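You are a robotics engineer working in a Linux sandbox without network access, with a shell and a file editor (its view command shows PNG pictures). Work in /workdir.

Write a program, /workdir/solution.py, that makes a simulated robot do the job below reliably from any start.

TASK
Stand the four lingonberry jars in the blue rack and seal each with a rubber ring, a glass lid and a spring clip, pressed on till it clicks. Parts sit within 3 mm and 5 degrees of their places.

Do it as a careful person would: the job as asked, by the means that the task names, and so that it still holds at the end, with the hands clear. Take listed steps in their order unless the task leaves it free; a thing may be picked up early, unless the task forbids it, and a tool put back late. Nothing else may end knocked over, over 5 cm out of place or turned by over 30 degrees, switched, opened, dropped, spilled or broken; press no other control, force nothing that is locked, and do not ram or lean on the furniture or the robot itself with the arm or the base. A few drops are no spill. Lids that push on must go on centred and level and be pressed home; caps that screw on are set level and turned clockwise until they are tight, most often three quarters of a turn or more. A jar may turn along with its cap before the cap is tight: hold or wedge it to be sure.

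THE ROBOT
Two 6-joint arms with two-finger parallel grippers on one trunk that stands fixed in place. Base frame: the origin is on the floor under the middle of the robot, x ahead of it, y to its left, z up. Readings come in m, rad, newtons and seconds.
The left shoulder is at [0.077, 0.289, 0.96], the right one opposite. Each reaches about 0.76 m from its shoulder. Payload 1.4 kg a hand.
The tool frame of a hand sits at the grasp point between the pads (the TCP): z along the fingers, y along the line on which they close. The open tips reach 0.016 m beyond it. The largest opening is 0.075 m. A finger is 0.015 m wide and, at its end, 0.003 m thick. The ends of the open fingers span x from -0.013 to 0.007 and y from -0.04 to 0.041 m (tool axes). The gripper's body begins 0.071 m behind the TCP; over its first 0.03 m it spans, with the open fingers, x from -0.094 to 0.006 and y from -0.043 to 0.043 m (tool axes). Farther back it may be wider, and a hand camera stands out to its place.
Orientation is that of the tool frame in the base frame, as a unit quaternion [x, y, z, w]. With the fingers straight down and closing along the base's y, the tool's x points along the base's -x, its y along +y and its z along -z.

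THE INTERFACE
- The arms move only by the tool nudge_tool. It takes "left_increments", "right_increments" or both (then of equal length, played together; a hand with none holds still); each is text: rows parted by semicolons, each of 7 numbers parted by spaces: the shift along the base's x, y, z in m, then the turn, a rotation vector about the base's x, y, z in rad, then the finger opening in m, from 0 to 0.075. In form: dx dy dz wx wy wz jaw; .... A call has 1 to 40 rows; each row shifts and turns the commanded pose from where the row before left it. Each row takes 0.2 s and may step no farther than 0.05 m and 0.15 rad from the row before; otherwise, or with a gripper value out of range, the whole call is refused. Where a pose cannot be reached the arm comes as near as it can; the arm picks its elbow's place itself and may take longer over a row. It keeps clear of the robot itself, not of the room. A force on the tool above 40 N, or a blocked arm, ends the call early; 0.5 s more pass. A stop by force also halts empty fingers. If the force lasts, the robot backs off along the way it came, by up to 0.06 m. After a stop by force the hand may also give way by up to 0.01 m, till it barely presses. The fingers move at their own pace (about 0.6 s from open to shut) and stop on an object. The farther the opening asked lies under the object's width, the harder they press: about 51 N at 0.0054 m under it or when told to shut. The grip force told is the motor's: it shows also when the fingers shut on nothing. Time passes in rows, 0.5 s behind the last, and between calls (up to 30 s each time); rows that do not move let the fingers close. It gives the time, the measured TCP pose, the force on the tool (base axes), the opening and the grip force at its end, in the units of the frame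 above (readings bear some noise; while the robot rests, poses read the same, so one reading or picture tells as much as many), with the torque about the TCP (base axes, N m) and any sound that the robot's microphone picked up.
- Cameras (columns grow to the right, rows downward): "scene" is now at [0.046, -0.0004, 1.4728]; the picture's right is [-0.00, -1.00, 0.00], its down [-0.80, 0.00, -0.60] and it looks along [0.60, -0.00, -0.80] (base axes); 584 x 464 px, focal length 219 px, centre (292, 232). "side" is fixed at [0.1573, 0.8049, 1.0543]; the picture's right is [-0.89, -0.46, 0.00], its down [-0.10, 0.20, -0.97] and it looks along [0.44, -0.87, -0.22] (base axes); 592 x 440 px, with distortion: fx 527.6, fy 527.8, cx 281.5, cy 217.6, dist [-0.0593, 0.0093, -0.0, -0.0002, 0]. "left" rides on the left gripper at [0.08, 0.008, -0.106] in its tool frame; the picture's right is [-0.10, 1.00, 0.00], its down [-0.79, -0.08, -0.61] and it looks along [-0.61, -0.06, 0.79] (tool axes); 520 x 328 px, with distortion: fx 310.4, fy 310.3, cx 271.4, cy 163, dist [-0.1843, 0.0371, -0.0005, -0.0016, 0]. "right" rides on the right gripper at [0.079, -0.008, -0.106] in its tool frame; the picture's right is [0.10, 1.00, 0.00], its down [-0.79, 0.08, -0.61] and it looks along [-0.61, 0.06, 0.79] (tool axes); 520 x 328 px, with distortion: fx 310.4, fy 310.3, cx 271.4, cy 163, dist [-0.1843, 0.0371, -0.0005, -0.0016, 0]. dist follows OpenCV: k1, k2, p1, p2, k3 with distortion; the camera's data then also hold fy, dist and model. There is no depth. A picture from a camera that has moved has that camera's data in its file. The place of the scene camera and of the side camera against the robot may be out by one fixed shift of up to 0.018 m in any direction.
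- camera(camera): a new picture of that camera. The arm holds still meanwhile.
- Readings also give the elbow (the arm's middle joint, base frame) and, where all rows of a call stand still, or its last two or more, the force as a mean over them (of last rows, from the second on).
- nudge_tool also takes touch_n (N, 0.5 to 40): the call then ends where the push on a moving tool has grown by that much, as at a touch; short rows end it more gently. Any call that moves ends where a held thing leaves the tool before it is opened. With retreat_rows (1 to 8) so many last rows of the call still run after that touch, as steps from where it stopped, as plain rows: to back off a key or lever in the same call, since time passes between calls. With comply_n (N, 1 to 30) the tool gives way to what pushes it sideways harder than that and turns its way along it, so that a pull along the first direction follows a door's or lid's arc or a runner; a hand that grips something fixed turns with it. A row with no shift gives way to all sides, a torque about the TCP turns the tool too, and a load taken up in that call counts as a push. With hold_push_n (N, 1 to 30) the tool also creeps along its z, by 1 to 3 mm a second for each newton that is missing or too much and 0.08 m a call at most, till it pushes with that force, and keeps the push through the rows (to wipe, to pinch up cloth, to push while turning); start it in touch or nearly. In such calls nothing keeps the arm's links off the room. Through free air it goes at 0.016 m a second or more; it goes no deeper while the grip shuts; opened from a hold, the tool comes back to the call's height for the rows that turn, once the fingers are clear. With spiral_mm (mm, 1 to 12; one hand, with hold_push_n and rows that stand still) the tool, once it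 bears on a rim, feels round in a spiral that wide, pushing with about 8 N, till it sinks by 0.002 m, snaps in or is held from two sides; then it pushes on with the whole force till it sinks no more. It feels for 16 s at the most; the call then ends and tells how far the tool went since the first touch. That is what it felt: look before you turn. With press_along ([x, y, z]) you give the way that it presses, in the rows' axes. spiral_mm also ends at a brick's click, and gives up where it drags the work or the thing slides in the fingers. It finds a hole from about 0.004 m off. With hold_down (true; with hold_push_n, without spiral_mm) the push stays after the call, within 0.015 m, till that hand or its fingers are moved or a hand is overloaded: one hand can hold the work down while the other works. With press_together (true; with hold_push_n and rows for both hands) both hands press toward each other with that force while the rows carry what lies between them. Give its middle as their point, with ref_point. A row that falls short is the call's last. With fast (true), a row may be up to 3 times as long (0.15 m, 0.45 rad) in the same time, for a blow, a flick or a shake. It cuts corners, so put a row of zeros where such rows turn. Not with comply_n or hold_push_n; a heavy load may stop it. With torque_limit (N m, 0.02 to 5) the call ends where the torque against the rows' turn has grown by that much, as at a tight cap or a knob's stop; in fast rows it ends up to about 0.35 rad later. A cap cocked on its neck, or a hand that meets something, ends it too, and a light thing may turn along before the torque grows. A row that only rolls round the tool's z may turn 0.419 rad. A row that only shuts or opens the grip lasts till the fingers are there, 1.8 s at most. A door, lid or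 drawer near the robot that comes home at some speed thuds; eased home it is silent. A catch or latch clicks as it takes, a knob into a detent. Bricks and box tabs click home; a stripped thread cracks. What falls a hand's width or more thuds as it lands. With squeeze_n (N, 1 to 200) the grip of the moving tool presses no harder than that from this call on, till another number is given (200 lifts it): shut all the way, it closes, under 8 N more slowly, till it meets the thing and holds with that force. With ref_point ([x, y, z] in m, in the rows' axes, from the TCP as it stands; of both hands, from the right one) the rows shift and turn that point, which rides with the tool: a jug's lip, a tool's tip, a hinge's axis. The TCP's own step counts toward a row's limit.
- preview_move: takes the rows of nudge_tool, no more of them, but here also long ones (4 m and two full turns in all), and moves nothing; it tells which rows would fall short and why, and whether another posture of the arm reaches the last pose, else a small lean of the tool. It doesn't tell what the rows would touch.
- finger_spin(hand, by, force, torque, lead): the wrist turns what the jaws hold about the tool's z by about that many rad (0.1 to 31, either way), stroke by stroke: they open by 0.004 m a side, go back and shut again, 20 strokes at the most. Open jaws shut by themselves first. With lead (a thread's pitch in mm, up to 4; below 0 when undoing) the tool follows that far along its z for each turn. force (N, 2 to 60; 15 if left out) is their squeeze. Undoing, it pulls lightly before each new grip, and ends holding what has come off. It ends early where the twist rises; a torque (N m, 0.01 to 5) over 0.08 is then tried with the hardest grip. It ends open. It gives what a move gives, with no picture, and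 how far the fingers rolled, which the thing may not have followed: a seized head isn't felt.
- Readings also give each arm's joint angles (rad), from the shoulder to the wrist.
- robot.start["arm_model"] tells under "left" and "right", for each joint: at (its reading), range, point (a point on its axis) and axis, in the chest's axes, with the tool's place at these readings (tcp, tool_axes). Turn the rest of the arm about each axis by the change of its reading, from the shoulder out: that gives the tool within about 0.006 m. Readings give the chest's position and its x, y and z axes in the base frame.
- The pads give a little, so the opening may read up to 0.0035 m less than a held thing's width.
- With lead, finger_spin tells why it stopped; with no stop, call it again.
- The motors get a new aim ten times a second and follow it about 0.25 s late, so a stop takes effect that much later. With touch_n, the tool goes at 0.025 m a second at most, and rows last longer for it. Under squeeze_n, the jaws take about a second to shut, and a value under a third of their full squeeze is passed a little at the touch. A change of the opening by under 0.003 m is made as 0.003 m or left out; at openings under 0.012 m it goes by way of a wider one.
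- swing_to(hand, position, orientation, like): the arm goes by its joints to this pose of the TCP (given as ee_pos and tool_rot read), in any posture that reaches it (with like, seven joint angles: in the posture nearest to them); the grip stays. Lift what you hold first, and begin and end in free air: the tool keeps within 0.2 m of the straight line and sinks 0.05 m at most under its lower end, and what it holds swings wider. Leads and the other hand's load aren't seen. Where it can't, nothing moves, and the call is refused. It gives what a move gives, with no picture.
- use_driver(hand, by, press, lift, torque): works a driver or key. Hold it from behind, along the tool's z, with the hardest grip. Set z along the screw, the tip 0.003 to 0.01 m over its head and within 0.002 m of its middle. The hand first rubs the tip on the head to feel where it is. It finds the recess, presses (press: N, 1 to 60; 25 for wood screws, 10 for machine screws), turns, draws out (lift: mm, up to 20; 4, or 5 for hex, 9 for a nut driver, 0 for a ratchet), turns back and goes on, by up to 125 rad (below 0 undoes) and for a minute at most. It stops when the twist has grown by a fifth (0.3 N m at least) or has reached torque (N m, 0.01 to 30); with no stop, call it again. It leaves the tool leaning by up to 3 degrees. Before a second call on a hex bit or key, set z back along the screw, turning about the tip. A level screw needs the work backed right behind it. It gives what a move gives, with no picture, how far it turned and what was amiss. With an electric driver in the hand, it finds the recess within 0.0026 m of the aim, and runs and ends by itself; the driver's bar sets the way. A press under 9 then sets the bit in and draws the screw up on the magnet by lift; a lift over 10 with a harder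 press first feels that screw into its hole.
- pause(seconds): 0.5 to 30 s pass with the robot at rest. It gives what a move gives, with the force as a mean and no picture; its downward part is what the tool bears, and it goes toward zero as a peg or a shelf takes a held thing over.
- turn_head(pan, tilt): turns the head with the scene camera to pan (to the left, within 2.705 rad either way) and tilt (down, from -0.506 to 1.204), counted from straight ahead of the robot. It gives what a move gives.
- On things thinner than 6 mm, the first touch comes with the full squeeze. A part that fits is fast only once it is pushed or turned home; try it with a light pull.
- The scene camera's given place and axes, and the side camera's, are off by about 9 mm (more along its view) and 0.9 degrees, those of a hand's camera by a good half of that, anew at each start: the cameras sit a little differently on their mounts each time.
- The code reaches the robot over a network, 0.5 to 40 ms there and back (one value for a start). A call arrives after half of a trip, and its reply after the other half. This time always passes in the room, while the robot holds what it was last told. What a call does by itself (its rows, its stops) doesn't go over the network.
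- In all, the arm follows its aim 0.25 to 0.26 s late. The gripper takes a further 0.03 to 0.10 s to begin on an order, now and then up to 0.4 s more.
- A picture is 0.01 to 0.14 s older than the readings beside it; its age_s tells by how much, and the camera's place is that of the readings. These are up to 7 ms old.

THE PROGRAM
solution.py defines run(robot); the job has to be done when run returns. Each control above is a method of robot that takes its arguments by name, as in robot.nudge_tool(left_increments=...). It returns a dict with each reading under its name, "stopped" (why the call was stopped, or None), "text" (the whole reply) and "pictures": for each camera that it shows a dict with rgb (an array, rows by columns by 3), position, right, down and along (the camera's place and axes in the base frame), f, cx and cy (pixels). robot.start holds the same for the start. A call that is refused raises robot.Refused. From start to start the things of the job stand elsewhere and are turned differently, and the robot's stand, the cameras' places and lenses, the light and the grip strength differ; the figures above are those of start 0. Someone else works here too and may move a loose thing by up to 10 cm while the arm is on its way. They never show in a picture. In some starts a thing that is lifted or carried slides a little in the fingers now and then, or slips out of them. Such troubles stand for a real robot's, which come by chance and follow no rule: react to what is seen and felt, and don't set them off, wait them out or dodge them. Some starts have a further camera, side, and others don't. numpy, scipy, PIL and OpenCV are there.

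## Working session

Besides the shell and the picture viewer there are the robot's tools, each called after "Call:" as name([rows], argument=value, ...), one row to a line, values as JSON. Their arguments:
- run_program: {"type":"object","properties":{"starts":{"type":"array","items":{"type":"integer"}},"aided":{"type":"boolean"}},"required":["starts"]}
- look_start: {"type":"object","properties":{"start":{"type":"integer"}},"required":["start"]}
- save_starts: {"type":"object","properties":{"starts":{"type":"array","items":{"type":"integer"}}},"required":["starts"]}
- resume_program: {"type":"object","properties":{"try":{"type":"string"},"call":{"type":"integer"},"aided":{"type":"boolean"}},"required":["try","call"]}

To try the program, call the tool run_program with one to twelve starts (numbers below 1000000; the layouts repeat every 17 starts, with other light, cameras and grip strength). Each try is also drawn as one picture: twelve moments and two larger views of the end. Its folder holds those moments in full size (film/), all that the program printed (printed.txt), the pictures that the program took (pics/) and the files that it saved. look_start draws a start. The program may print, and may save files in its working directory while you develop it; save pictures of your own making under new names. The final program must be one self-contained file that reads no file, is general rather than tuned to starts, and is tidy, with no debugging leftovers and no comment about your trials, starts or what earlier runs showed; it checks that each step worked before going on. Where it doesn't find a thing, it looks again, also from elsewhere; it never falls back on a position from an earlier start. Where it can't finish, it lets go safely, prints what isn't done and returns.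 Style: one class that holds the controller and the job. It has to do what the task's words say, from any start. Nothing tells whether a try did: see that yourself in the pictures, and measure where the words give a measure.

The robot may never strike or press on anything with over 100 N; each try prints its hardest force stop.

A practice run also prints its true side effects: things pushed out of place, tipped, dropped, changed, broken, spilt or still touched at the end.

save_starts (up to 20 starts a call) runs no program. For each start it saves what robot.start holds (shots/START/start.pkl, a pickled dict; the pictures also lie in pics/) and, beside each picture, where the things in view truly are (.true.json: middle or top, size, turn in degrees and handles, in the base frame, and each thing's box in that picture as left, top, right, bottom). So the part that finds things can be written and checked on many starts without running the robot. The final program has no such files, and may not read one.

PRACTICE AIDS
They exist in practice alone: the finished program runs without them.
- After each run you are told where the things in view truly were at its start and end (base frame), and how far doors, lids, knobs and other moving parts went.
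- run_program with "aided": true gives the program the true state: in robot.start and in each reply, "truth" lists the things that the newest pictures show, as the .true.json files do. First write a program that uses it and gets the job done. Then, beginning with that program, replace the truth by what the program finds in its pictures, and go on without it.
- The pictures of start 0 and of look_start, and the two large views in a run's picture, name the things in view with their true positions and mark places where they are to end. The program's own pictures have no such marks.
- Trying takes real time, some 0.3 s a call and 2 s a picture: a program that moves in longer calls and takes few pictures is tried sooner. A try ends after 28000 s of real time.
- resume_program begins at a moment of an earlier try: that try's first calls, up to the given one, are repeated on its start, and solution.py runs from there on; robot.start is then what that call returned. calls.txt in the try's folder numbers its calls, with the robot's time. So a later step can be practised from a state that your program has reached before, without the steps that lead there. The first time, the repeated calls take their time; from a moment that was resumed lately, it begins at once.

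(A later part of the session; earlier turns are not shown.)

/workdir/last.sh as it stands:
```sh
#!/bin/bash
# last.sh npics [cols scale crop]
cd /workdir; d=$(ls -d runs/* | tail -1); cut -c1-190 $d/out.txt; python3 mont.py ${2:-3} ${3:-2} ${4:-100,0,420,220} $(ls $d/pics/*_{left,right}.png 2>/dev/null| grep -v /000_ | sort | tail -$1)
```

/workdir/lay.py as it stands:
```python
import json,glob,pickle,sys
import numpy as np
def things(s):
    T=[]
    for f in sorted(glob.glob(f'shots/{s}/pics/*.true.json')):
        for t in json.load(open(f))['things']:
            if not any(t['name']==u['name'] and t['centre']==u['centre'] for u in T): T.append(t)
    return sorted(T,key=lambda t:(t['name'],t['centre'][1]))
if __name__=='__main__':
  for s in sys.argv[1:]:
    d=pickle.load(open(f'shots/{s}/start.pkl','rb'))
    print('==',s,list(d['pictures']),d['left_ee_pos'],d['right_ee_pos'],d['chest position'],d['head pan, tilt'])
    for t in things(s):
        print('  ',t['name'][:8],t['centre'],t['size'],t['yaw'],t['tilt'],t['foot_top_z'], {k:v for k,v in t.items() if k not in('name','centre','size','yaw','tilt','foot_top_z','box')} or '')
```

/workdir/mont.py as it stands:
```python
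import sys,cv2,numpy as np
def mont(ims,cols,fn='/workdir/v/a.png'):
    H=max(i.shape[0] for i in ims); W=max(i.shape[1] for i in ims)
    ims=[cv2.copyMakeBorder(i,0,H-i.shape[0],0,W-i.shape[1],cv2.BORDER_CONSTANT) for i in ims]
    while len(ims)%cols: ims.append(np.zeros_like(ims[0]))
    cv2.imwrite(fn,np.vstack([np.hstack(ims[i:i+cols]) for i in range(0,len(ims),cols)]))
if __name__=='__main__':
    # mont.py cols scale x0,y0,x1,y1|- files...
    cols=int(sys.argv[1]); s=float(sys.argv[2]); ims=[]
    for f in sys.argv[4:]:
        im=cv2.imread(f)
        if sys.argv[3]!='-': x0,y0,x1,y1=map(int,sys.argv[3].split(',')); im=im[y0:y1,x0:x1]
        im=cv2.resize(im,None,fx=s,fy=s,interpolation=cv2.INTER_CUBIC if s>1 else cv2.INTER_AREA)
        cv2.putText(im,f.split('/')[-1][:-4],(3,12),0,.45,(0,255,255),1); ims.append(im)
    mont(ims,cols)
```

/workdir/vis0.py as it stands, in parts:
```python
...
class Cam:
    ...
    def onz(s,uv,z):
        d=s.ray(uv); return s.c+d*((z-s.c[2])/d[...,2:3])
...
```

Call:
resume_program(try="029_start1", call=23, aided=true)

```text
start 1: the program ran to its end; ended at 40 s after 14 calls; force stops 0; side effects: none; picture: runs/030_start1/film.png
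truly, at the start (base frame, m): preserving rack middle [0.395, -0.014, 0.759], turned -100.0 degrees; lingonberry jar middle [0.47, 0.406, 0.786], turned -69.0 degrees; rubber ring middle [0.46, 0.18, 0.767], turned -90.0 degrees; glass lid middle [0.499, 0.248, 0.756], turned 28.0 degrees; lingonberry jar middle [0.476, -0.397, 0.786], turned 101.0 degrees; rubber ring middle [0.46, -0.2, 0.767], turned -90.0 degrees; glass lid middle [0.496, -0.264, 0.756], turned 50.0 degrees; lingonberry jar middle [0.353, 0.49, 0.768], turned 1.0 degrees; rubber ring middle [0.29, 0.18, 0.767], turned -90.0 degrees; glass lid middle [0.361, 0.161, 0.756], turned 85.0 degrees; lingonberry jar middle [0.272, -0.379, 0.786], turned 162.0 degrees; rubber ring middle [0.29, -0.2, 0.767], turned -90.0 degrees; glass lid middle [0.375, -0.4, 0.756], turned -90.0 degrees; spring clip middle [0.4, 0.286, 0.772], turned 87.0 degrees; spring clip middle [0.381, -0.197, 0.772], turned -65.0 degrees; spring clip middle [0.283, 0.302, 0.772], turned -13.0 degrees
truly, at the end (base frame, m): preserving rack middle [0.395, -0.014, 0.759], turned -100.0 degrees; lingonberry jar middle [0.47, 0.406, 0.786], turned -69.0 degrees; rubber ring middle [0.46, 0.18, 0.767], turned -90.0 degrees; glass lid middle [0.499, 0.248, 0.756], turned 28.0 degrees; lingonberry jar middle [0.476, -0.397, 0.786], turned 101.0 degrees; rubber ring middle [0.46, -0.2, 0.767], turned -90.0 degrees; glass lid middle [0.496, -0.264, 0.756], turned 50.0 degrees; lingonberry jar middle [0.358, 0.484, 0.776], turned 46.0 degrees; rubber ring middle [0.29, 0.18, 0.767], turned -90.0 degrees; glass lid middle [0.361, 0.161, 0.756], turned 85.0 degrees; lingonberry jar middle [0.272, -0.379, 0.786], turned 162.0 degrees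; rubber ring middle [0.29, -0.2, 0.767], turned -90.0 degrees; glass lid middle [0.375, -0.4, 0.756], turned -90.0 degrees; spring clip middle [0.4, 0.286, 0.772], turned 87.0 degrees; spring clip middle [0.381, -0.197, 0.772], turned -65.0 degrees; spring clip middle [0.283, 0.302, 0.772], turned -13.0 degrees
```

```bash
cd /workdir && ./last.sh 4 4 1.3 80,0,440,260
```

```text
resume 25.8 /workdir/ck/1_25.8.pkl
over 28.8 [0.3534 0.5095 0.8288] [89.8 -0.  -0.1] err [ 0.4 -0.5 -0.2] F [3.8, 2.9, -2.1] w 0.0573 6.7  
      jar ([0.361, 0.497, 0.8], 42.0, 22)
touch 31.1 [0.3551 0.5111 0.8107] [89.9 -0.1 -0.5] err [2.1 1.1 6.7] F [1.6, 2.0, 3.3] w 0.0573 6.5  
      jar ([0.363, 0.499, 0.783], 43.0, 21)
arc 32.7 [0.3541 0.504  0.8103] [90.3  0.1 -0.5] err [1.1 2.  7.3] F [3.0, 3.5, 3.5] w 0.0573 6.8  
      jar ([0.362, 0.495, 0.782], 44.0, 15)
arc 34.2 [0.3538 0.4934 0.8087] [90.1  0.4 -0.3] err [ 0.8 -0.6  6.7] F [-1.2, 0.8, 0.7] w 0.0573 7.3  
      jar ([0.362, 0.488, 0.779], 45.0, 8)
arc 35.7 [0.3534 0.4885 0.8078] [90.1  0.2 -0.4] err [0.4 2.5 7.8] F [1.3, 3.1, -1.0] w 0.0573 6.8  
      jar ([0.362, 0.485, 0.779], 45.0, 5)
arc 37.1 [0.3544 0.4849 0.8077] [90.  -0.4 -0.4] err [1.4 4.9 8.7] F [-0.1, 1.6, 1.3] w 0.0573 7.1  
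      jar ([0.362, 0.483, 0.779], 45.0, 5)
open 38.9 [0.3536 0.4855 0.8077] [90.1 -0.4 -0.3] err [0.6 5.5 8.7] F [0.0, 0.5, 0.5] w 0.075 0.1  
      jar ([0.358, 0.484, 0.776], 46.0, 0)
up 39.8 [0.3559 0.4804 0.8668] [90.2 -0.2 -0.7] err [2.9 0.4 7.8] F [-0.7, 0.3, -3.6] w 0.075 0.1  
      jar ([0.358, 0.484, 0.776], 46.0, 0)
```

View /workdir/v/a.png

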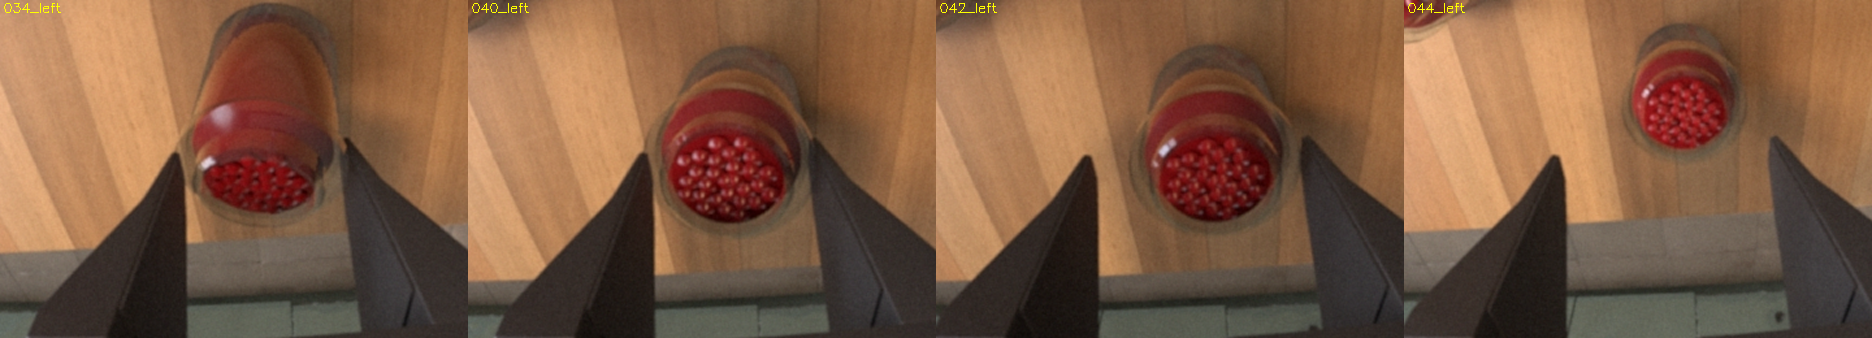

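```bash
cd /workdir; python3 mont.py 4 1.15 80,30,510,340 $(for s in 2 3 4 5 6 7 8 9 10 11 12 13 14 15 16; do ls shots/$s/pics/*scene.png; done); cat fing0.py cal0.py
```

```text
from vis0 import *
def toolcam(d,h):
    c=Cam(d['pictures'][h]); R=Rot.from_quat(d[h+'_tool_rot']).as_matrix(); p=np.array(d[h+'_ee_pos'])
    c.R=R.T@c.R; c.c=R.T@(c.c-p); return c
def dark(c): return -np.log(c.max(-1)+15)
# inner outline x at given z, outer thickness at given z
ZI=np.array([.016,.008,0,-.01,-.02,-.03]); ZO=np.array([.016,.005,-.005,-.015,-.025,-.035,-.045])
g0=np.r_[.006,[-.002,-.007,-.012,-.018,-.025,-.033],[.002,.005,.008,.012,.016,.02,.025]]
def fpts(g,w):
    P=[];T=[]
    for s in(-1,1):
        inner=[(x,s*w/2,z) for x,z in zip(g[1:7],ZI)][::-1]
        line=np.array(inner+[(g[0],s*w/2,.016)]+[(g[0],s*(w/2+t),z) for t,z in zip(g[7:],ZO)])
        for a,b in zip(line,line[1:]):
            for f in(.15,.38,.62,.85): P.append(a+(b-a)*f); T.append(s*(b-a))
    return np.array(P),np.array(T)
def nrm(cam,P,T):
    uv=cam.proj(P); t=cam.proj(P+1e-2*T)-uv; n=np.stack([t[:,1],-t[:,0]],1); return uv,n/np.linalg.norm(n,axis=1,keepdims=True)
def tips(c):
    g=cv2.GaussianBlur(c.rgb.max(-1),(0,0),1); m=(g<min(75,np.percentile(g[:150],60)*.45)).astype(np.uint8)
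    m=cv2.morphologyEx(m,cv2.MORPH_OPEN,np.ones((3,3)))
    n,l=cv2.connectedComponents(m); o=[]
    for x,a,b in((130,150,230),(410,320,400)):
        k=(l==l[230,x])[:,a:b]; k[:80]=0; ys,xs=np.nonzero(k); o.append((xs[ys==ys.min()].mean()+a,ys.min()))
    return np.array(o)
V=[]
for s in range(17):
    d=pickle.load(open(f'shots/{s}/start.pkl','rb'))
    for h in('left','right'):
        c=toolcam(d,h); t=tips(c); P=np.array([[.006,-.0385,.016],[.006,.0385,.016]])
        x=least_squares(lambda x:np.r_[(c.moved(np.r_[x,0,0,0]).proj(P)-t).ravel()],np.zeros(3),loss='cauchy').x
        V.append(dict(s=s,h=h,c=c,x=np.r_[x,0,0,0]))
g=g0.copy(); sig=np.r_[[.005]*3,[.008]*3]
for K in(20,14,8,5,3,2,2):
    H=np.eye(len(g))*1e4; b=np.zeros(len(g)); allr=[]
    for v in V:
        c=v['c'].moved(v['x']); P,T=fpts(g,.075); uv,n=nrm(c,P,T); q,s=edges(c,uv,n,dark,K); ok=s>.3
        f=lambda y:((v['c'].moved(y[:6]).proj(fpts(y[6:],.075)[0][ok])-q[ok])*n[ok]).sum(1)
        y=np.r_[v['x'],g]; r0=f(y); J=np.array([(f(y+1e-6*e)-r0)/1e-6 for e in np.eye(len(y))]).T; allr.append(np.median(np.abs(r0)))
        w=1/(1+(r0/(K/4))**2)/(K/4)**2; A=J.T@(J*w[:,None]); B=J.T@(w*r0); A[:6,:6]+=np.diag(1/sig**2); B[:6]+=v['x']/sig**2
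        S=A[6:,:6]@np.linalg.inv(A[:6,:6]); H+=A[6:,6:]-S@A[:6,6:]; b+=B[6:]-S@B[:6]; v['AB']=A,B; v['e']=q[ok]
    d=-np.linalg.solve(H,b); g=g+d
    for v in V: A,B=v['AB']; v['x']=v['x']-np.linalg.solve(A[:6,:6],B[:6]+A[:6,6:]@d)
    print(K,np.round(np.percentile(allr,[50,90,100]),2),(g*1e3).round(1))
X=np.array([v['x'] for v in V])*np.r_[[1e3]*3,[57.3]*3]; print(X[:6].round(1),X.mean(0),X.std(0))
print(V[0]['c'].c,V[0]['c'].R,V[1]['c'].c,V[1]['c'].R)
ims=[overlay(v['c'],[(v['c'].moved(v['x']).proj(fpts(g,.075)[0]),(0,255,0)),(v['e'],(0,0,255))],None,2,(60,80,480,300)) for v in V[:4]]
cv2.imwrite('v/a.png',np.vstack([np.hstack(ims[:2]),np.hstack(ims[2:])]))
from vis0 import *
import sys
Z=np.array([0,0,1.])
G0=np.array([.052,.033,.0275,.746,.759])  # well offset, outer r, inner r, plate top, rim top
def rack_pts(g,rk,camc):
    a,ro,ri,zp,zr=g; P=[];Nn=[]; c=np.array([rk[0],rk[1],0]); Rz=Rot.from_euler('z',rk[2]).as_matrix()
    U=circ(90); far=((c+.11*U-camc)*U)[:,:2].sum(1)>0
    P.append(c+.11*U+Z*np.where(far,zp,.74)[:,None]); Nn.append(U); kind=[np.where(far,0,1)]
    U=circ(36)
    for sx,sy in((1,1),(1,-1),(-1,1),(-1,-1)):
        w=c+Rz@np.array([sx*a,sy*a,0])
        far=((w+ro*U-camc)*U)[:,:2].sum(1)>0
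        P.append(w+ro*U+Z*np.where(far,zr,zp)[:,None]); Nn.append(-U); kind.append(np.where(far,2,3))
        far=((w+ri*U-camc)*U)[:,:2].sum(1)>0
        P.append(w+ri*U+Z*np.where(far,zp,zr)[:,None]); Nn.append(U); kind.append(np.where(far,4,5))
    return np.vstack(P),np.vstack(Nn),np.concatenate(kind)
def nrm(cam,P,N):
    uv=cam.proj(P); T=np.cross(Z,N); t=cam.proj(P+1e-4*T)-uv; o=cam.proj(P+1e-4*N)-uv
    n=np.stack([-t[:,1],t[:,0]],1); n/=np.linalg.norm(n,axis=1,keepdims=True); n*=np.sign((n*o).sum(1))[:,None]
    return uv,n
def fmask(h):
    m=np.zeros((328,520),np.float32)
    a,b=((170,120),(360,103)) if h=='left' else ((183,120),(366,137))
    cv2.fillPoly(m,[np.array([(a[0]-8,a[1]),(a[0]+18,a[1]),(a[0]+22,328),(0,328),(0,290)]),np.array([(b[0]-12,b[1]),(b[0]+10,b[1]),(520,250),(520,328),(b[0]-5,328)])],1)
    return m
def fitview(cam,g,rk,h):
    x=np.zeros(6); m=fmask(h)
    for K,use in((25,'p'),(15,'p'),(10,'p'),(8,'a'),(5,'a'),(3,'a'),(2,'a')):
        c=cam.moved(x); P,N,kind=rack_pts(g,rk,c.c); uv,n=nrm(c,P,N); q,s=edges(c,uv,n,blue,K,m)
        ok=(s>.25)&((kind<2)|(use=='a'))&((kind!=1)|(K>4))
        def res(x): return np.r_[((cam.moved(x).proj(P[ok])-q[ok])*n[ok]).sum(1),x/np.r_[[.01]*3,[.05]*3]*(K/3 if K>4 else .01)]
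        x=least_squares(res,x,loss='cauchy',f_scale=K/5,x_scale=[.001]*3+[.003]*3).x
    return x,(q,n,ok,kind),np.median(np.abs(res(x)))
if __name__=='__main__':
  g=G0.copy(); V=[]
  for run in sys.argv[1:]:
    L=pickle.load(open(f'runs/{run}/log.pkl','rb'))
    t=[t for t in L[0][2]['truth'] if 'rack' in t['name']][0]; rk=np.r_[t['centre'][:2],np.radians(t['yaw'])]
    for n,k,r in L:
        if n=='nudge_tool': last=r
        if n=='camera' and k['camera'] in('left','right'): V.append(dict(run=run,h=k['camera'],cam=Cam(r['pictures'][k['camera']]),rk=rk,r=last))
  for it in range(3):
    for v in V: v['x'],v['e'],v['med']=fitview(v['cam'],g,v['rk'],v['h'])
    print('med',np.round(np.percentile([v['med'] for v in V],[10,50,90,100]),2))
    G=[v for v in V if v['med']<1.3*np.median([v['med'] for v in V])]
    for sub in range(3):
      H=np.zeros((5,5)); b=np.zeros(5)
      for v in G:
        q,n,ok,kind=v['e']; cc=v['cam'].moved(v['x']).c
        f=lambda y:((v['cam'].moved(y[:6]).proj(rack_pts(y[6:],v['rk'],cc)[0][ok])-q[ok])*n[ok]).sum(1)
        y=np.r_[v['x'],g]; r0=f(y); J=np.array([(f(y+1e-6*e)-r0)/1e-6 for e in np.eye(11)]).T
        w=1/(1+(r0/.5)**2); A=J.T@(J*w[:,None]); B=J.T@(w*r0)
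        S=A[6:,:6]@np.linalg.inv(A[:6,:6]); H+=A[6:,6:]-S@A[:6,6:]; b+=B[6:]-S@B[:6]; v['AB']=A,B
      H[3,3]+=1e12
      d=-np.linalg.solve(H,b); g=g+d
      for v in G: A,B=v['AB']; v['x']=v['x']-np.linalg.solve(A[:6,:6],B[:6]+A[:6,6:]@d)
    print(g)
  ims=[]
  for v in V[::9][:6]:
    c=v['cam'].moved(v['x']); q,n,ok,kind=v['e']
    ims.append(overlay(c,[(c.proj(rack_pts(g,v['rk'],c.c)[0]),(0,255,0)),(q[ok],(0,0,255))],None,2,(60,0,460,220)))
  cv2.imwrite('v/a.png',np.vstack([np.hstack(ims[i:i+2]) for i in(0,2,4)]))
  for v in V: v['cam'].rgb=None; v['cam'].pic=None
  pickle.dump(V,open('cal0.pkl','wb'))
```

View /workdir/v/a.png

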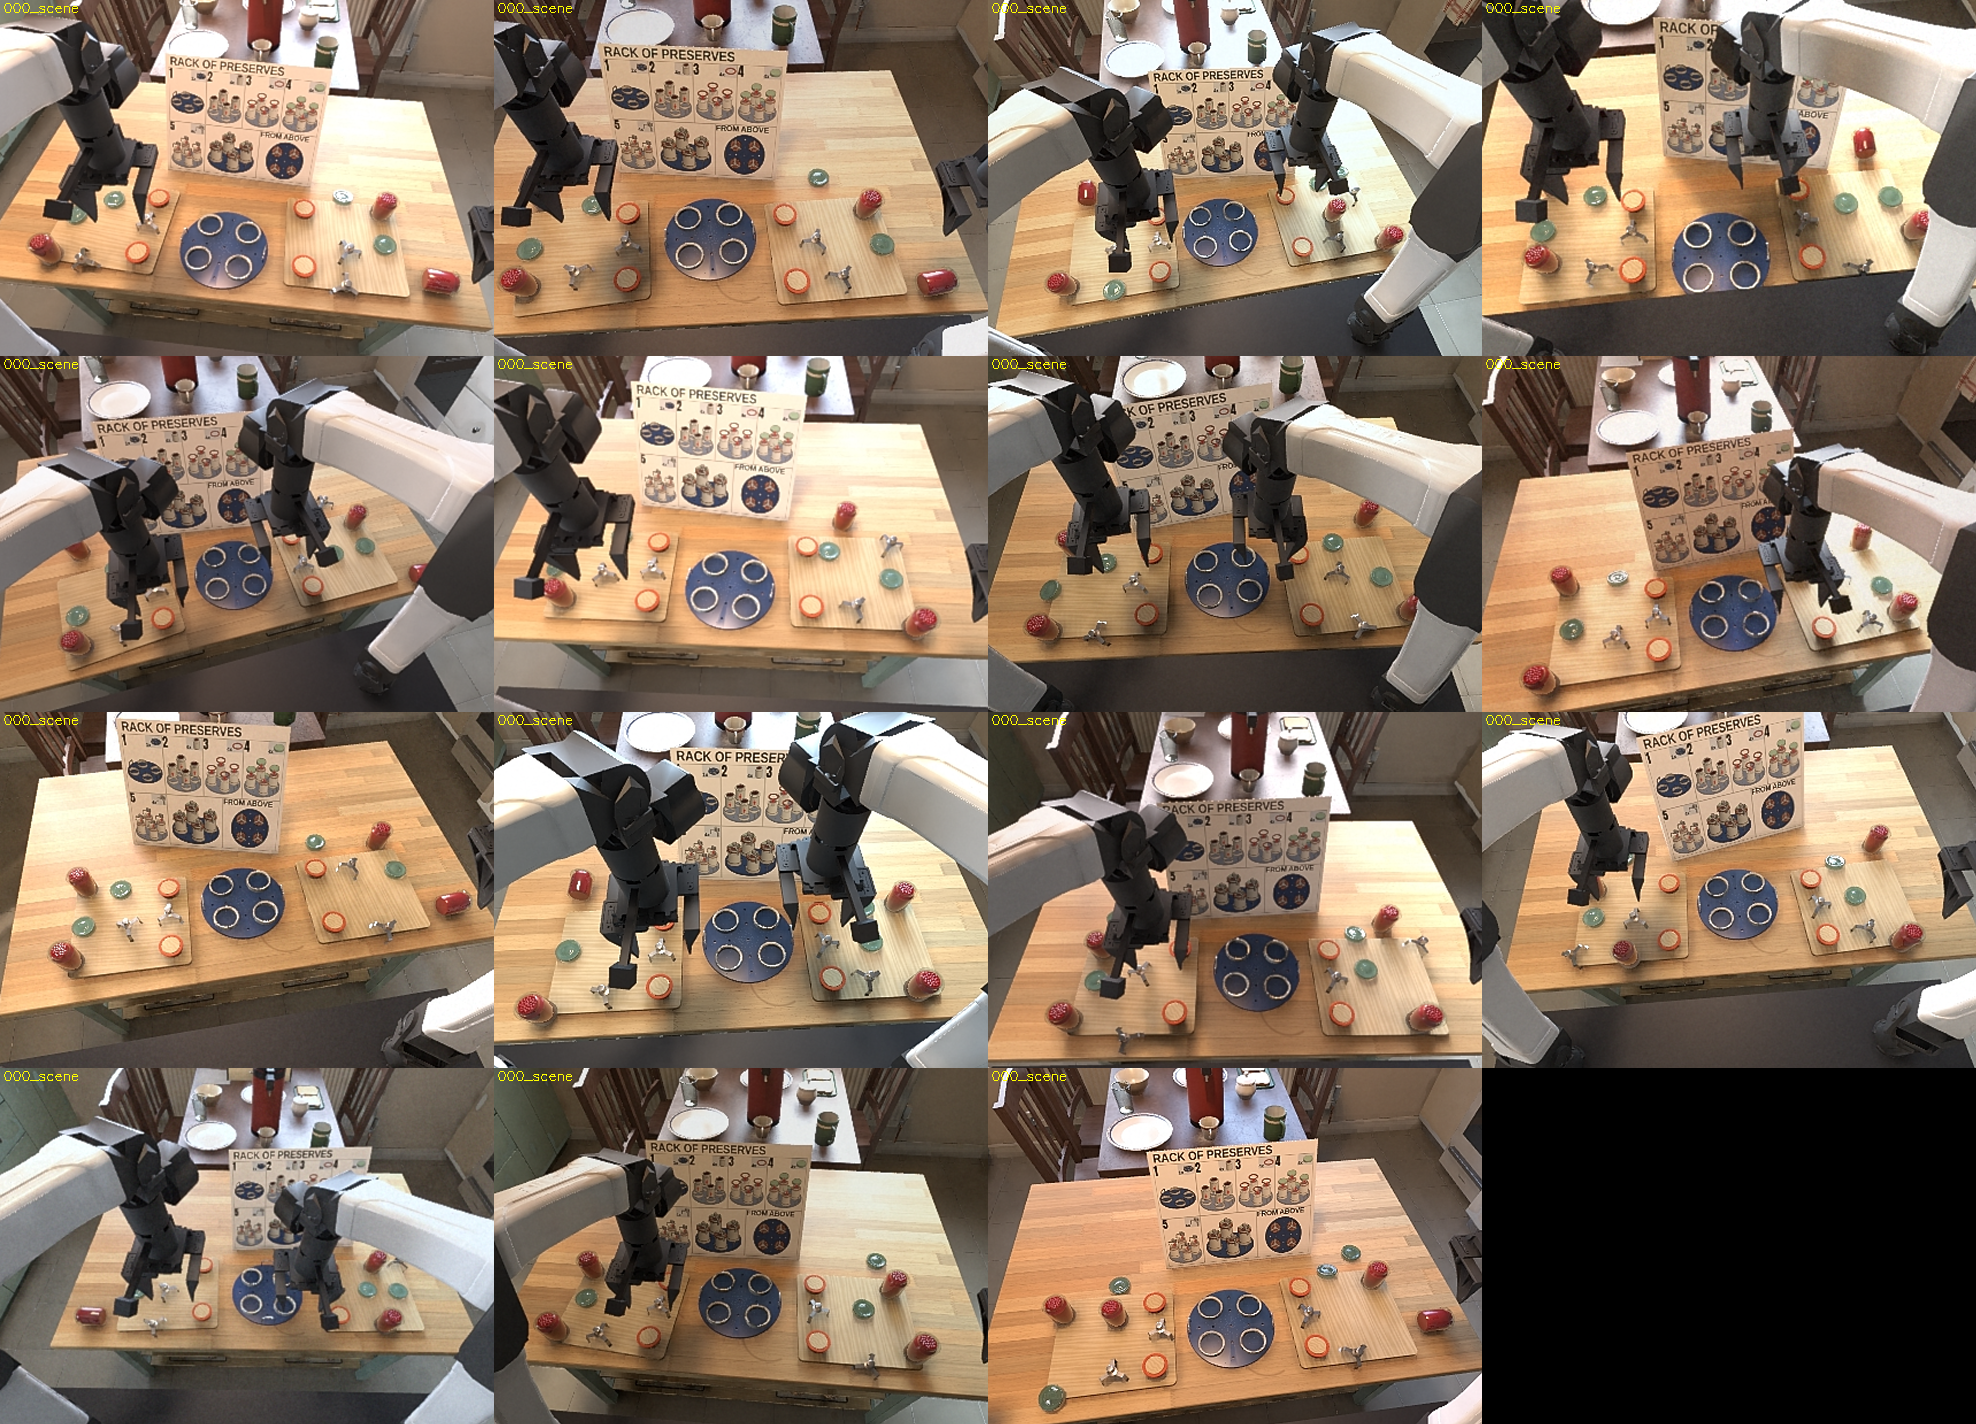

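```bash
cd /workdir && python3 - <<'E'
from vis0 import *
from lay import things
for s,px in((16,[(230.4,205.7),(354.8,195.2),(220,101.3),(367.8,92.6)]),(7,[(204.3,165.7),(343.5,175.2),(200,51.7),(354.8,63)]),(10,[(195.7,146.5),(321.7,152.6)])):
    d=pickle.load(open(f'shots/{s}/start.pkl','rb')); c=Cam(d['pictures']['scene']); B=c.onz(np.array(px[:2]),.74)
    T=things(s); rk=[t for t in T if 'rack' in t['name']][0]['centre']; st=np.mean([t['centre'] for t in T if 'rubber' in t['name']],0)
    print(s,'rack',rk,'station',st,'card foot rel station',B[:,:2]-st[:2])
    if len(px)>2:
        for z in(.95,1.0,1.05): print('   top at',z,(c.onz(np.array(px[2:]),z)[:,:2]-st[:2]).round(3).tolist())
for s in range(17):
    T=things(s); rk=[t for t in T if 'rack' in t['name']][0]['centre']; Rg=np.array([t['centre'] for t in T if 'rubber' in t['name']]); st=Rg.mean(0)
    O=np.array([t['centre'] for t in T if 'rack' not in t['name']])-st
    print(s,st[:2].round(3),(rk-st)[:2].round(3),[t['yaw'] for t in T if 'rubber' in t['name']],O.min(0)[:2].round(2),O.max(0)[:2].round(2))
E
```

```text
16 rack [0.428, -0.056, 0.759] station [ 0.425 -0.06   0.767] card foot rel station [[ 0.2138  0.1718]
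 [ 0.2035 -0.2431]]
   top at 0.95 [[0.464, 0.162], [0.449, -0.31]]
   top at 1.0 [[0.382, 0.151], [0.368, -0.275]]
   top at 1.05 [[0.3, 0.14], [0.288, -0.24]]
7 rack [0.443, 0.04, 0.759] station [0.475 0.04  0.767] card foot rel station [[ 0.2167  0.2796]
 [ 0.1939 -0.1787]]
   top at 0.95 [[0.502, 0.292], [0.459, -0.194]]
   top at 1.0 [[0.41, 0.26], [0.372, -0.179]]
   top at 1.05 [[0.319, 0.228], [0.284, -0.163]]
10 rack [0.501, -0.092, 0.759] station [ 0.4755 -0.1018  0.767 ] card foot rel station [[ 0.2929  0.3101]
 [ 0.2004 -0.1108]]
0 [ 0.471 -0.062] [ 0.042 -0.006] [-87.0, -87.0, -90.0, -90.0] [-0.11 -0.4 ] [0.21 0.41]
1 [ 0.375 -0.01 ] [ 0.02  -0.004] [-90.0, -90.0, -90.0, -90.0] [-0.1  -0.39] [0.12 0.5 ]
2 [0.472 0.097] [-0.042 -0.001] [-90.0, -90.0, -93.0, -93.0] [-0.12 -0.51] [0.15 0.41]
3 [0.37  0.041] [ 0.031 -0.002] [-88.0, -88.0, -84.0, -84.0] [-0.11 -0.5 ] [0.19 0.42]
4 [ 0.376 -0.064] [0.016 0.018] [-89.0, -89.0, -90.0, -90.0] [-0.11 -0.43] [0.2  0.43]
5 [ 0.33  -0.007] [-0.062  0.003] [-90.0, -90.0, -90.0, -90.0] [-0.09 -0.43] [0.2 0.4]
6 [ 0.413 -0.098] [ 0.012 -0.012] [-90.0, -90.0, -84.0, -84.0] [-0.13 -0.52] [0.19 0.4 ]
7 [0.475 0.04 ] [-0.032 -0.   ] [-90.0, -90.0, -90.0, -90.0] [-0.13 -0.42] [0.2  0.44]
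8 [ 0.366 -0.014] [ 0.023 -0.002] [-87.0, -87.0, -90.0, -90.0] [-0.12 -0.43] [0.19 0.44]
9 [ 0.471 -0.119] [0.005 0.005] [-87.0, -87.0, -91.0, -91.0] [-0.12 -0.4 ] [0.16 0.43]
10 [ 0.476 -0.102] [0.025 0.01 ] [-90.0, -90.0, -92.0, -92.0] [-0.09 -0.51] [0.19 0.43]
11 [ 0.375 -0.06 ] [ 0.031 -0.012] [-90.0, -90.0, -90.0, -90.0] [-0.13 -0.39] [0.2  0.43]
12 [ 0.37  -0.062] [ 0.036 -0.003] [-90.0, -90.0, -90.0, -90.0] [-0.14 -0.37] [0.2  0.43]
13 [ 0.415 -0.066] [0.03  0.014] [-87.0, -87.0, -90.0, -90.0] [-0.13 -0.4 ] [0.21 0.44]
14 [ 0.482 -0.066] [-0.004  0.003] [-88.0, -88.0, -87.0, -87.0] [-0.12 -0.4 ] [0.13 0.51]
15 [0.464 0.048] [ 0.04  -0.003] [-90.0, -90.0, -95.0, -95.0] [-0.1  -0.43] [0.21 0.43]
16 [ 0.425 -0.06 ] [0.003 0.004] [-90.0, -90.0, -90.0, -90.0] [-0.13 -0.5 ] [0.19 0.42]
```

```bash
cd /workdir && for r in 013 023 024 025 026; do echo $r $(ls runs/${r}_start0/pics | grep -E 'right.png' | tr '\n' ' '); done; python3 - <<'E'
import pickle
d=pickle.load(open('/workdir/shots/3/start.pkl','rb')); p=d['pictures']['left']; print({k:v for k,v in p.items() if k!='rgb'}); print(d['left_tool_rot'],d['left_ee_pos'],list(d))
p=d['pictures']['scene']; print({k:v for k,v in p.items() if k!='rgb'})
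E
```

```text
013 000_right.png 006_right.png 020_right.png 025_right.png 027_right.png 030_right.png 035_right.png 041_right.png
023 029_right.png 035_right.png 037_right.png 040_right.png 042_right.png
024 043_right.png 051_right.png 055_right.png 058_right.png
025 066_right.png 068_right.png 074_right.png 078_right.png 085_right.png 094_right.png 097_right.png 101_right.png 104_right.png 111_right.png
026 119_right.png 124_right.png 132_right.png 137_right.png 143_right.png 148_right.png 154_right.png 158_right.png
{'position': array([0.2437, 0.2367, 1.093 ]), 'right': array([ 0.1001,  0.995 , -0.0048]), 'down': array([ 0.7717, -0.0746,  0.6315]), 'along': array([ 0.628 , -0.0668, -0.7753]), 'f': 310.4, 'cx': 271.4, 'cy': 163.0, 'fy': 310.3, 'dist': array([-0.1843,  0.0371, -0.0005, -0.0016,  0.    ]), 'model': 'radial', 'age_s': 0.029}
[0.002, 1.0, -0.004, 0.012] [0.3263, 0.2277, 0.9884] ['stopped', 'text', 'time_s', 'left_ee_pos', 'left_tool_rot', 'left_contact_force', 'left_torque', 'left_gripper_width', 'left_grasp_force', 'left_joint angles', 'left_elbow', 'right_ee_pos', 'right_tool_rot', 'right_contact_force', 'right_torque', 'right_gripper_width', 'right_grasp_force', 'right_joint angles', 'right_elbow', 'chest position', 'chest axes', 'head pan, tilt', 'pictures', 'arm_model']
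{'position': array([ 0.0323, -0.0044,  1.4598]), 'right': array([-0.0556, -0.9985,  0.    ]), 'down': array([-0.8832,  0.0492, -0.4665]), 'along': array([ 0.4658, -0.026 , -0.8845]), 'f': 283.8, 'cx': 292.0, 'cy': 232.0, 'age_s': 0.021}
```

```bash
cd /workdir && P=pics; python3 mont.py 4 1.35 80,0,440,250 runs/013_start0/$P/{006,020,027,030}_right.png runs/023_start0/$P/{029,042}_right.png runs/024_start0/$P/{043,051}_right.png runs/025_start0/$P/{066,078,085,094,097,101,111}_right.png runs/026_start0/$P/{119,124,132}_right.png
```

```text
(no output)
```

View /workdir/v/a.png

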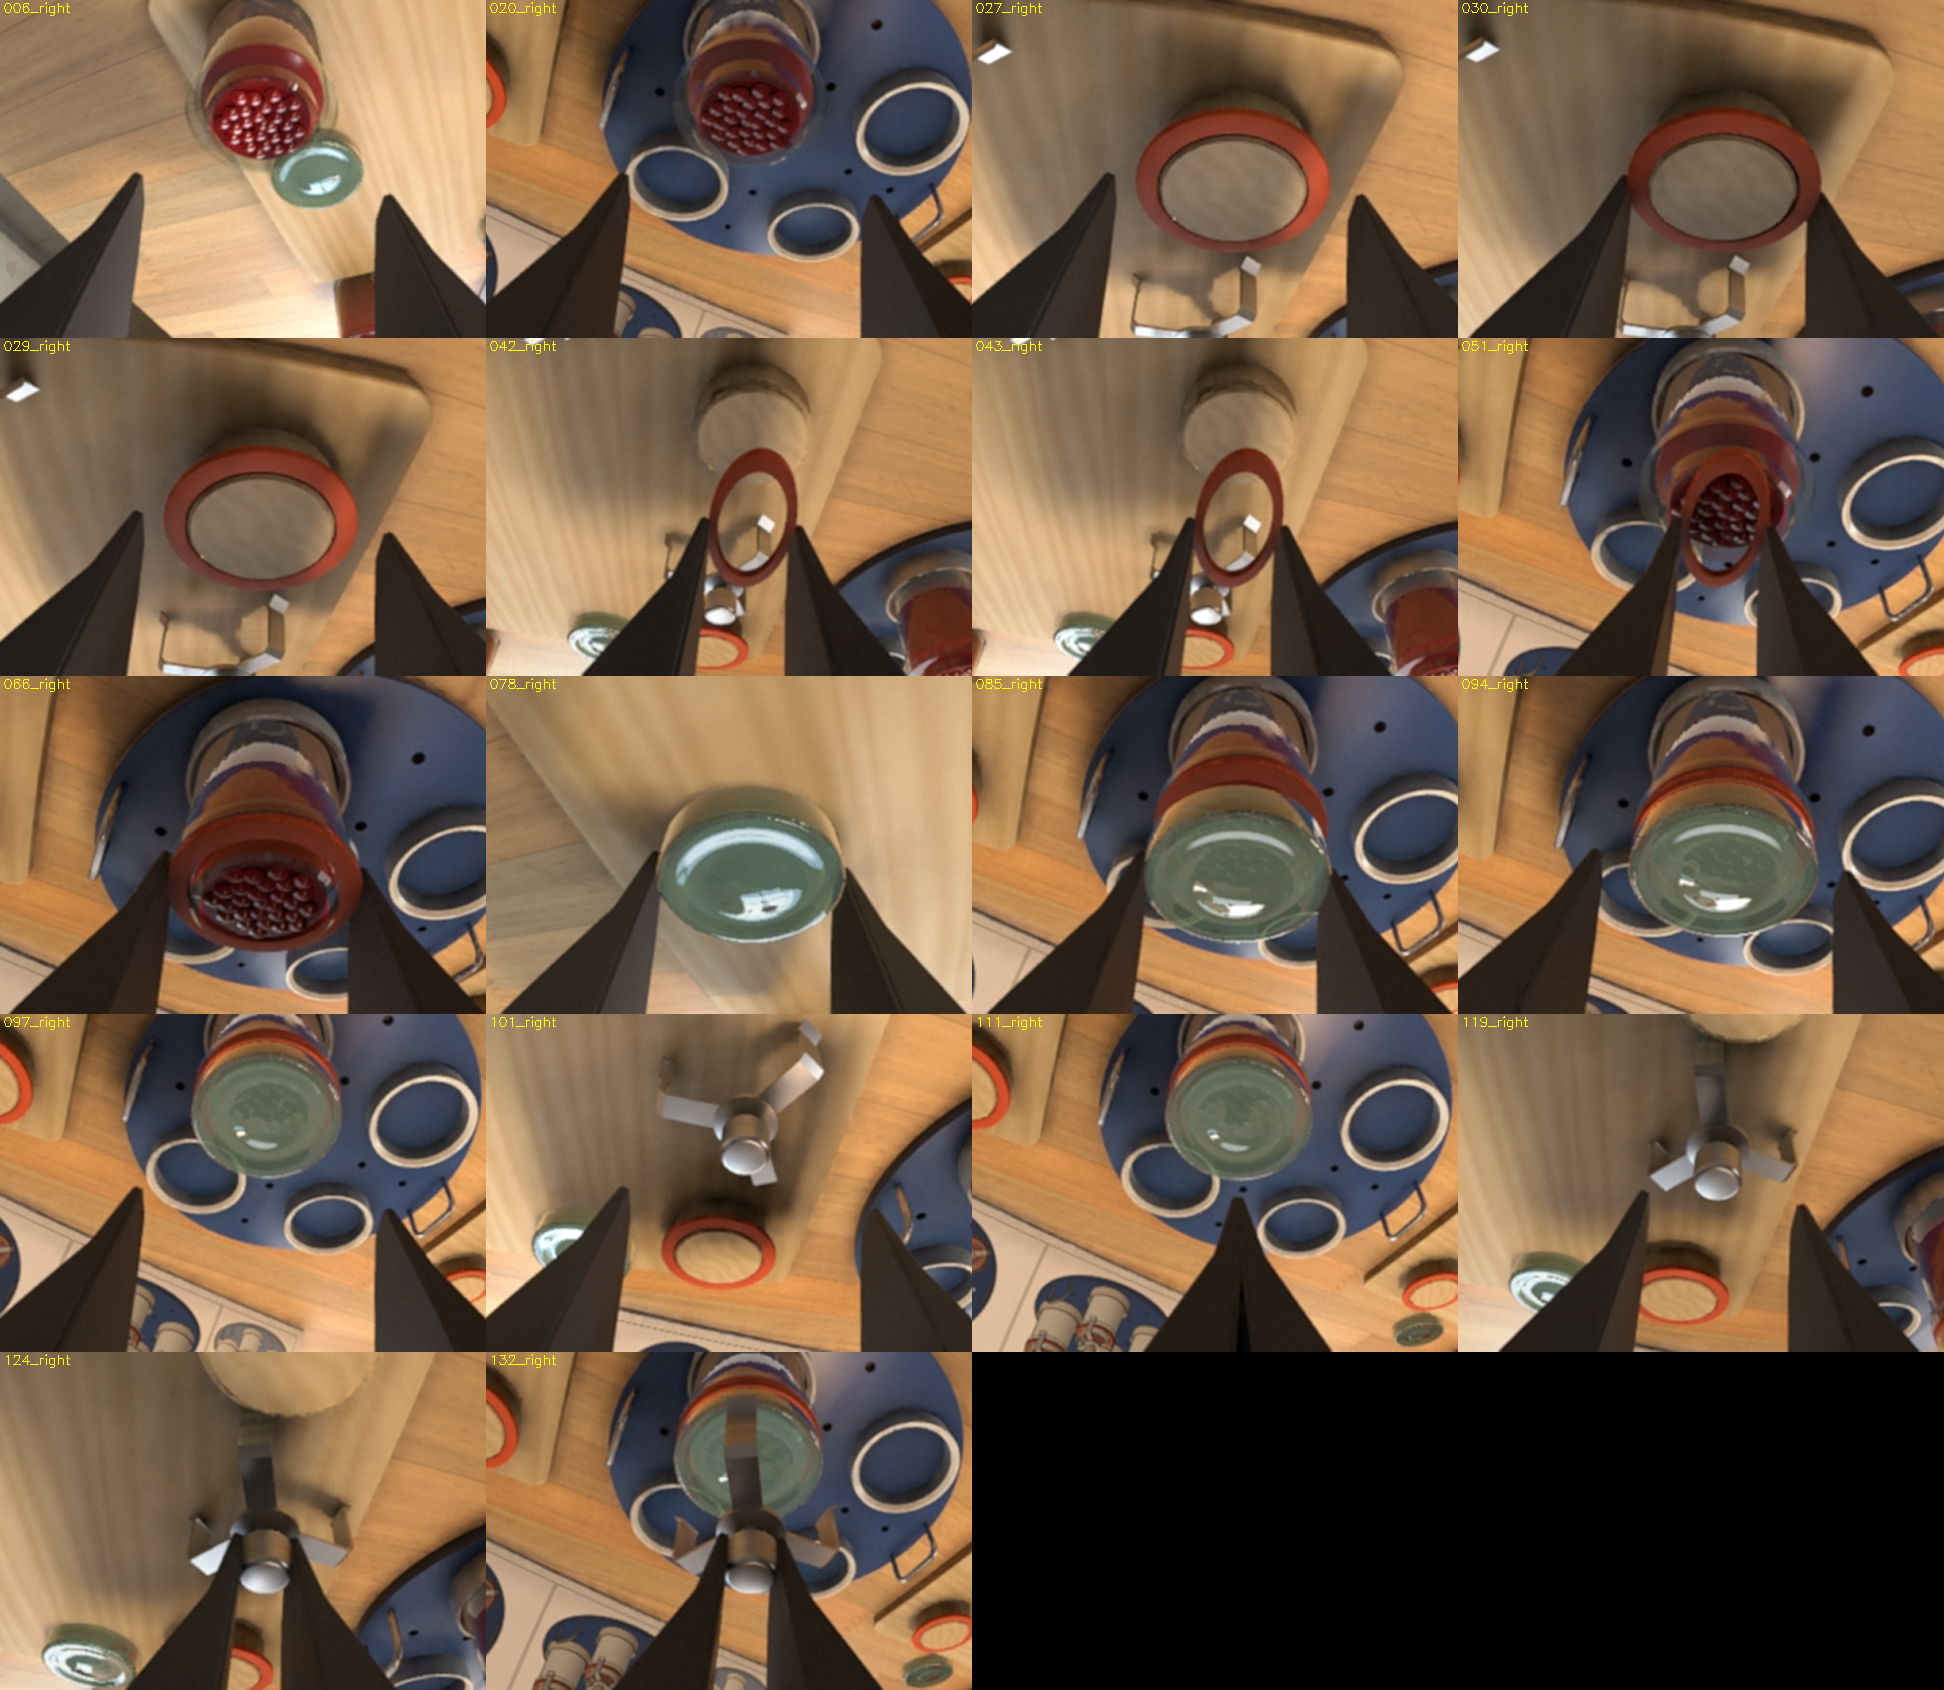

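```bash
cd /workdir && python3 - <<'E'
import pickle,glob,re,collections
C=collections.Counter()
for f in sorted(glob.glob('runs/*/log.pkl')):
    for n,k,r in pickle.load(open(f,'rb')):
        for l in r.get('text','').split('\n'):
            if not l.startswith(('left_','right_','time','chest','head','left joints','right joints')): C[(n,bool(r.get('stopped')),re.sub(r'[-\d.]+','#',l)[:330])]+=1
for k,v in C.items(): print(v,k)
E
python3 -c "
import pickle;d=pickle.load(open('/workdir/shots/3/start.pkl','rb'));print([j['range'] for j in d['arm_model']['left']['joints']] if 'joints' in d['arm_model']['left'] else d['arm_model']['left'])"; du -sh runs; df -h /workdir | tail -1
```

```text
324 ('camera', False, 'taken')
1 ('preview_move', False, 'left hand would fall short: row # (row #: joint # at its end (# is at the shoulder); short by # m and # rad; no clear posture reaches the last pose from here)')
1 ('preview_move', False, 'every row is in reach')
14 ('nudge_tool', False, 'left hand out of reach, approached as far as the arm can: row # (row #: joint # at its end (# is at the shoulder); short by # m and # rad)')
11 ('nudge_tool', False, 'right hand out of reach, approached as far as the arm can: row # (row #: joint # at its end (# is at the shoulder); short by # m and # rad)')
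10 ('nudge_tool', True, 'stopped in row # (right hand): the held thing left the tool; the commanded pose is now the measured one')
8 ('nudge_tool', False, 'right hand out of reach, approached as far as the arm can: row # (row #: the arm would meet the other arm; short by # m and # rad)')
12 ('start', False, 'taken')
1 ('nudge_tool', False, 'heard: snap')
1 ('nudge_tool', True, 'stops so far: #, the hardest at # N')
1 ('nudge_tool', True, 'stopped in row # (right hand): the force on the tool passed its limit at # N (the readings are from after the stop); the commanded pose is now the measured one')
{'at': [0.22794, 0.15376, 0.0, 1.62193, 1.34041, 1.56905, 0.22567], 'range': [[-2.58309, 3.01942], [-1.53589, 2.05949], [0.0, 0.0], [0.03491, 3.05433], [-1.53589, 1.53589], [0.03491, 3.10669], [-2.05949, 2.05949]], 'point': [[0.06, 0.3, -0.0409], [0.0795, 0.2955, 0.0], [0.0795, 0.2955, 0.0], [0.1189, 0.2863, 0.2609], [0.3645, 0.2294, 0.2698], [0.4048, 0.22, 0.1968], [0.3672, 0.2287, 0.1605]], 'axis': [[0.0, 0.0, -1.0], [0.226, 0.9741, 0.0], [0.0, 0.0, 0.0], [0.226, 0.9741, 0.0], [0.226, 0.9741, 0.0], [0.9738, -0.2259, 0.0254], [-0.0244, 0.0075, 0.9997]], 'slides': [False, False, False, False, False, False, False], 'tcp': [0.3264, 0.2278, 0.0285], 'tool_axes': [[-0.9997, 0.0022, -0.0244], [0.0024, 1.0, -0.0075], [0.0244, -0.0075, -0.9997]]}
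417M	runs
/dev/vda        252G  1.9G   80G   3% /
```

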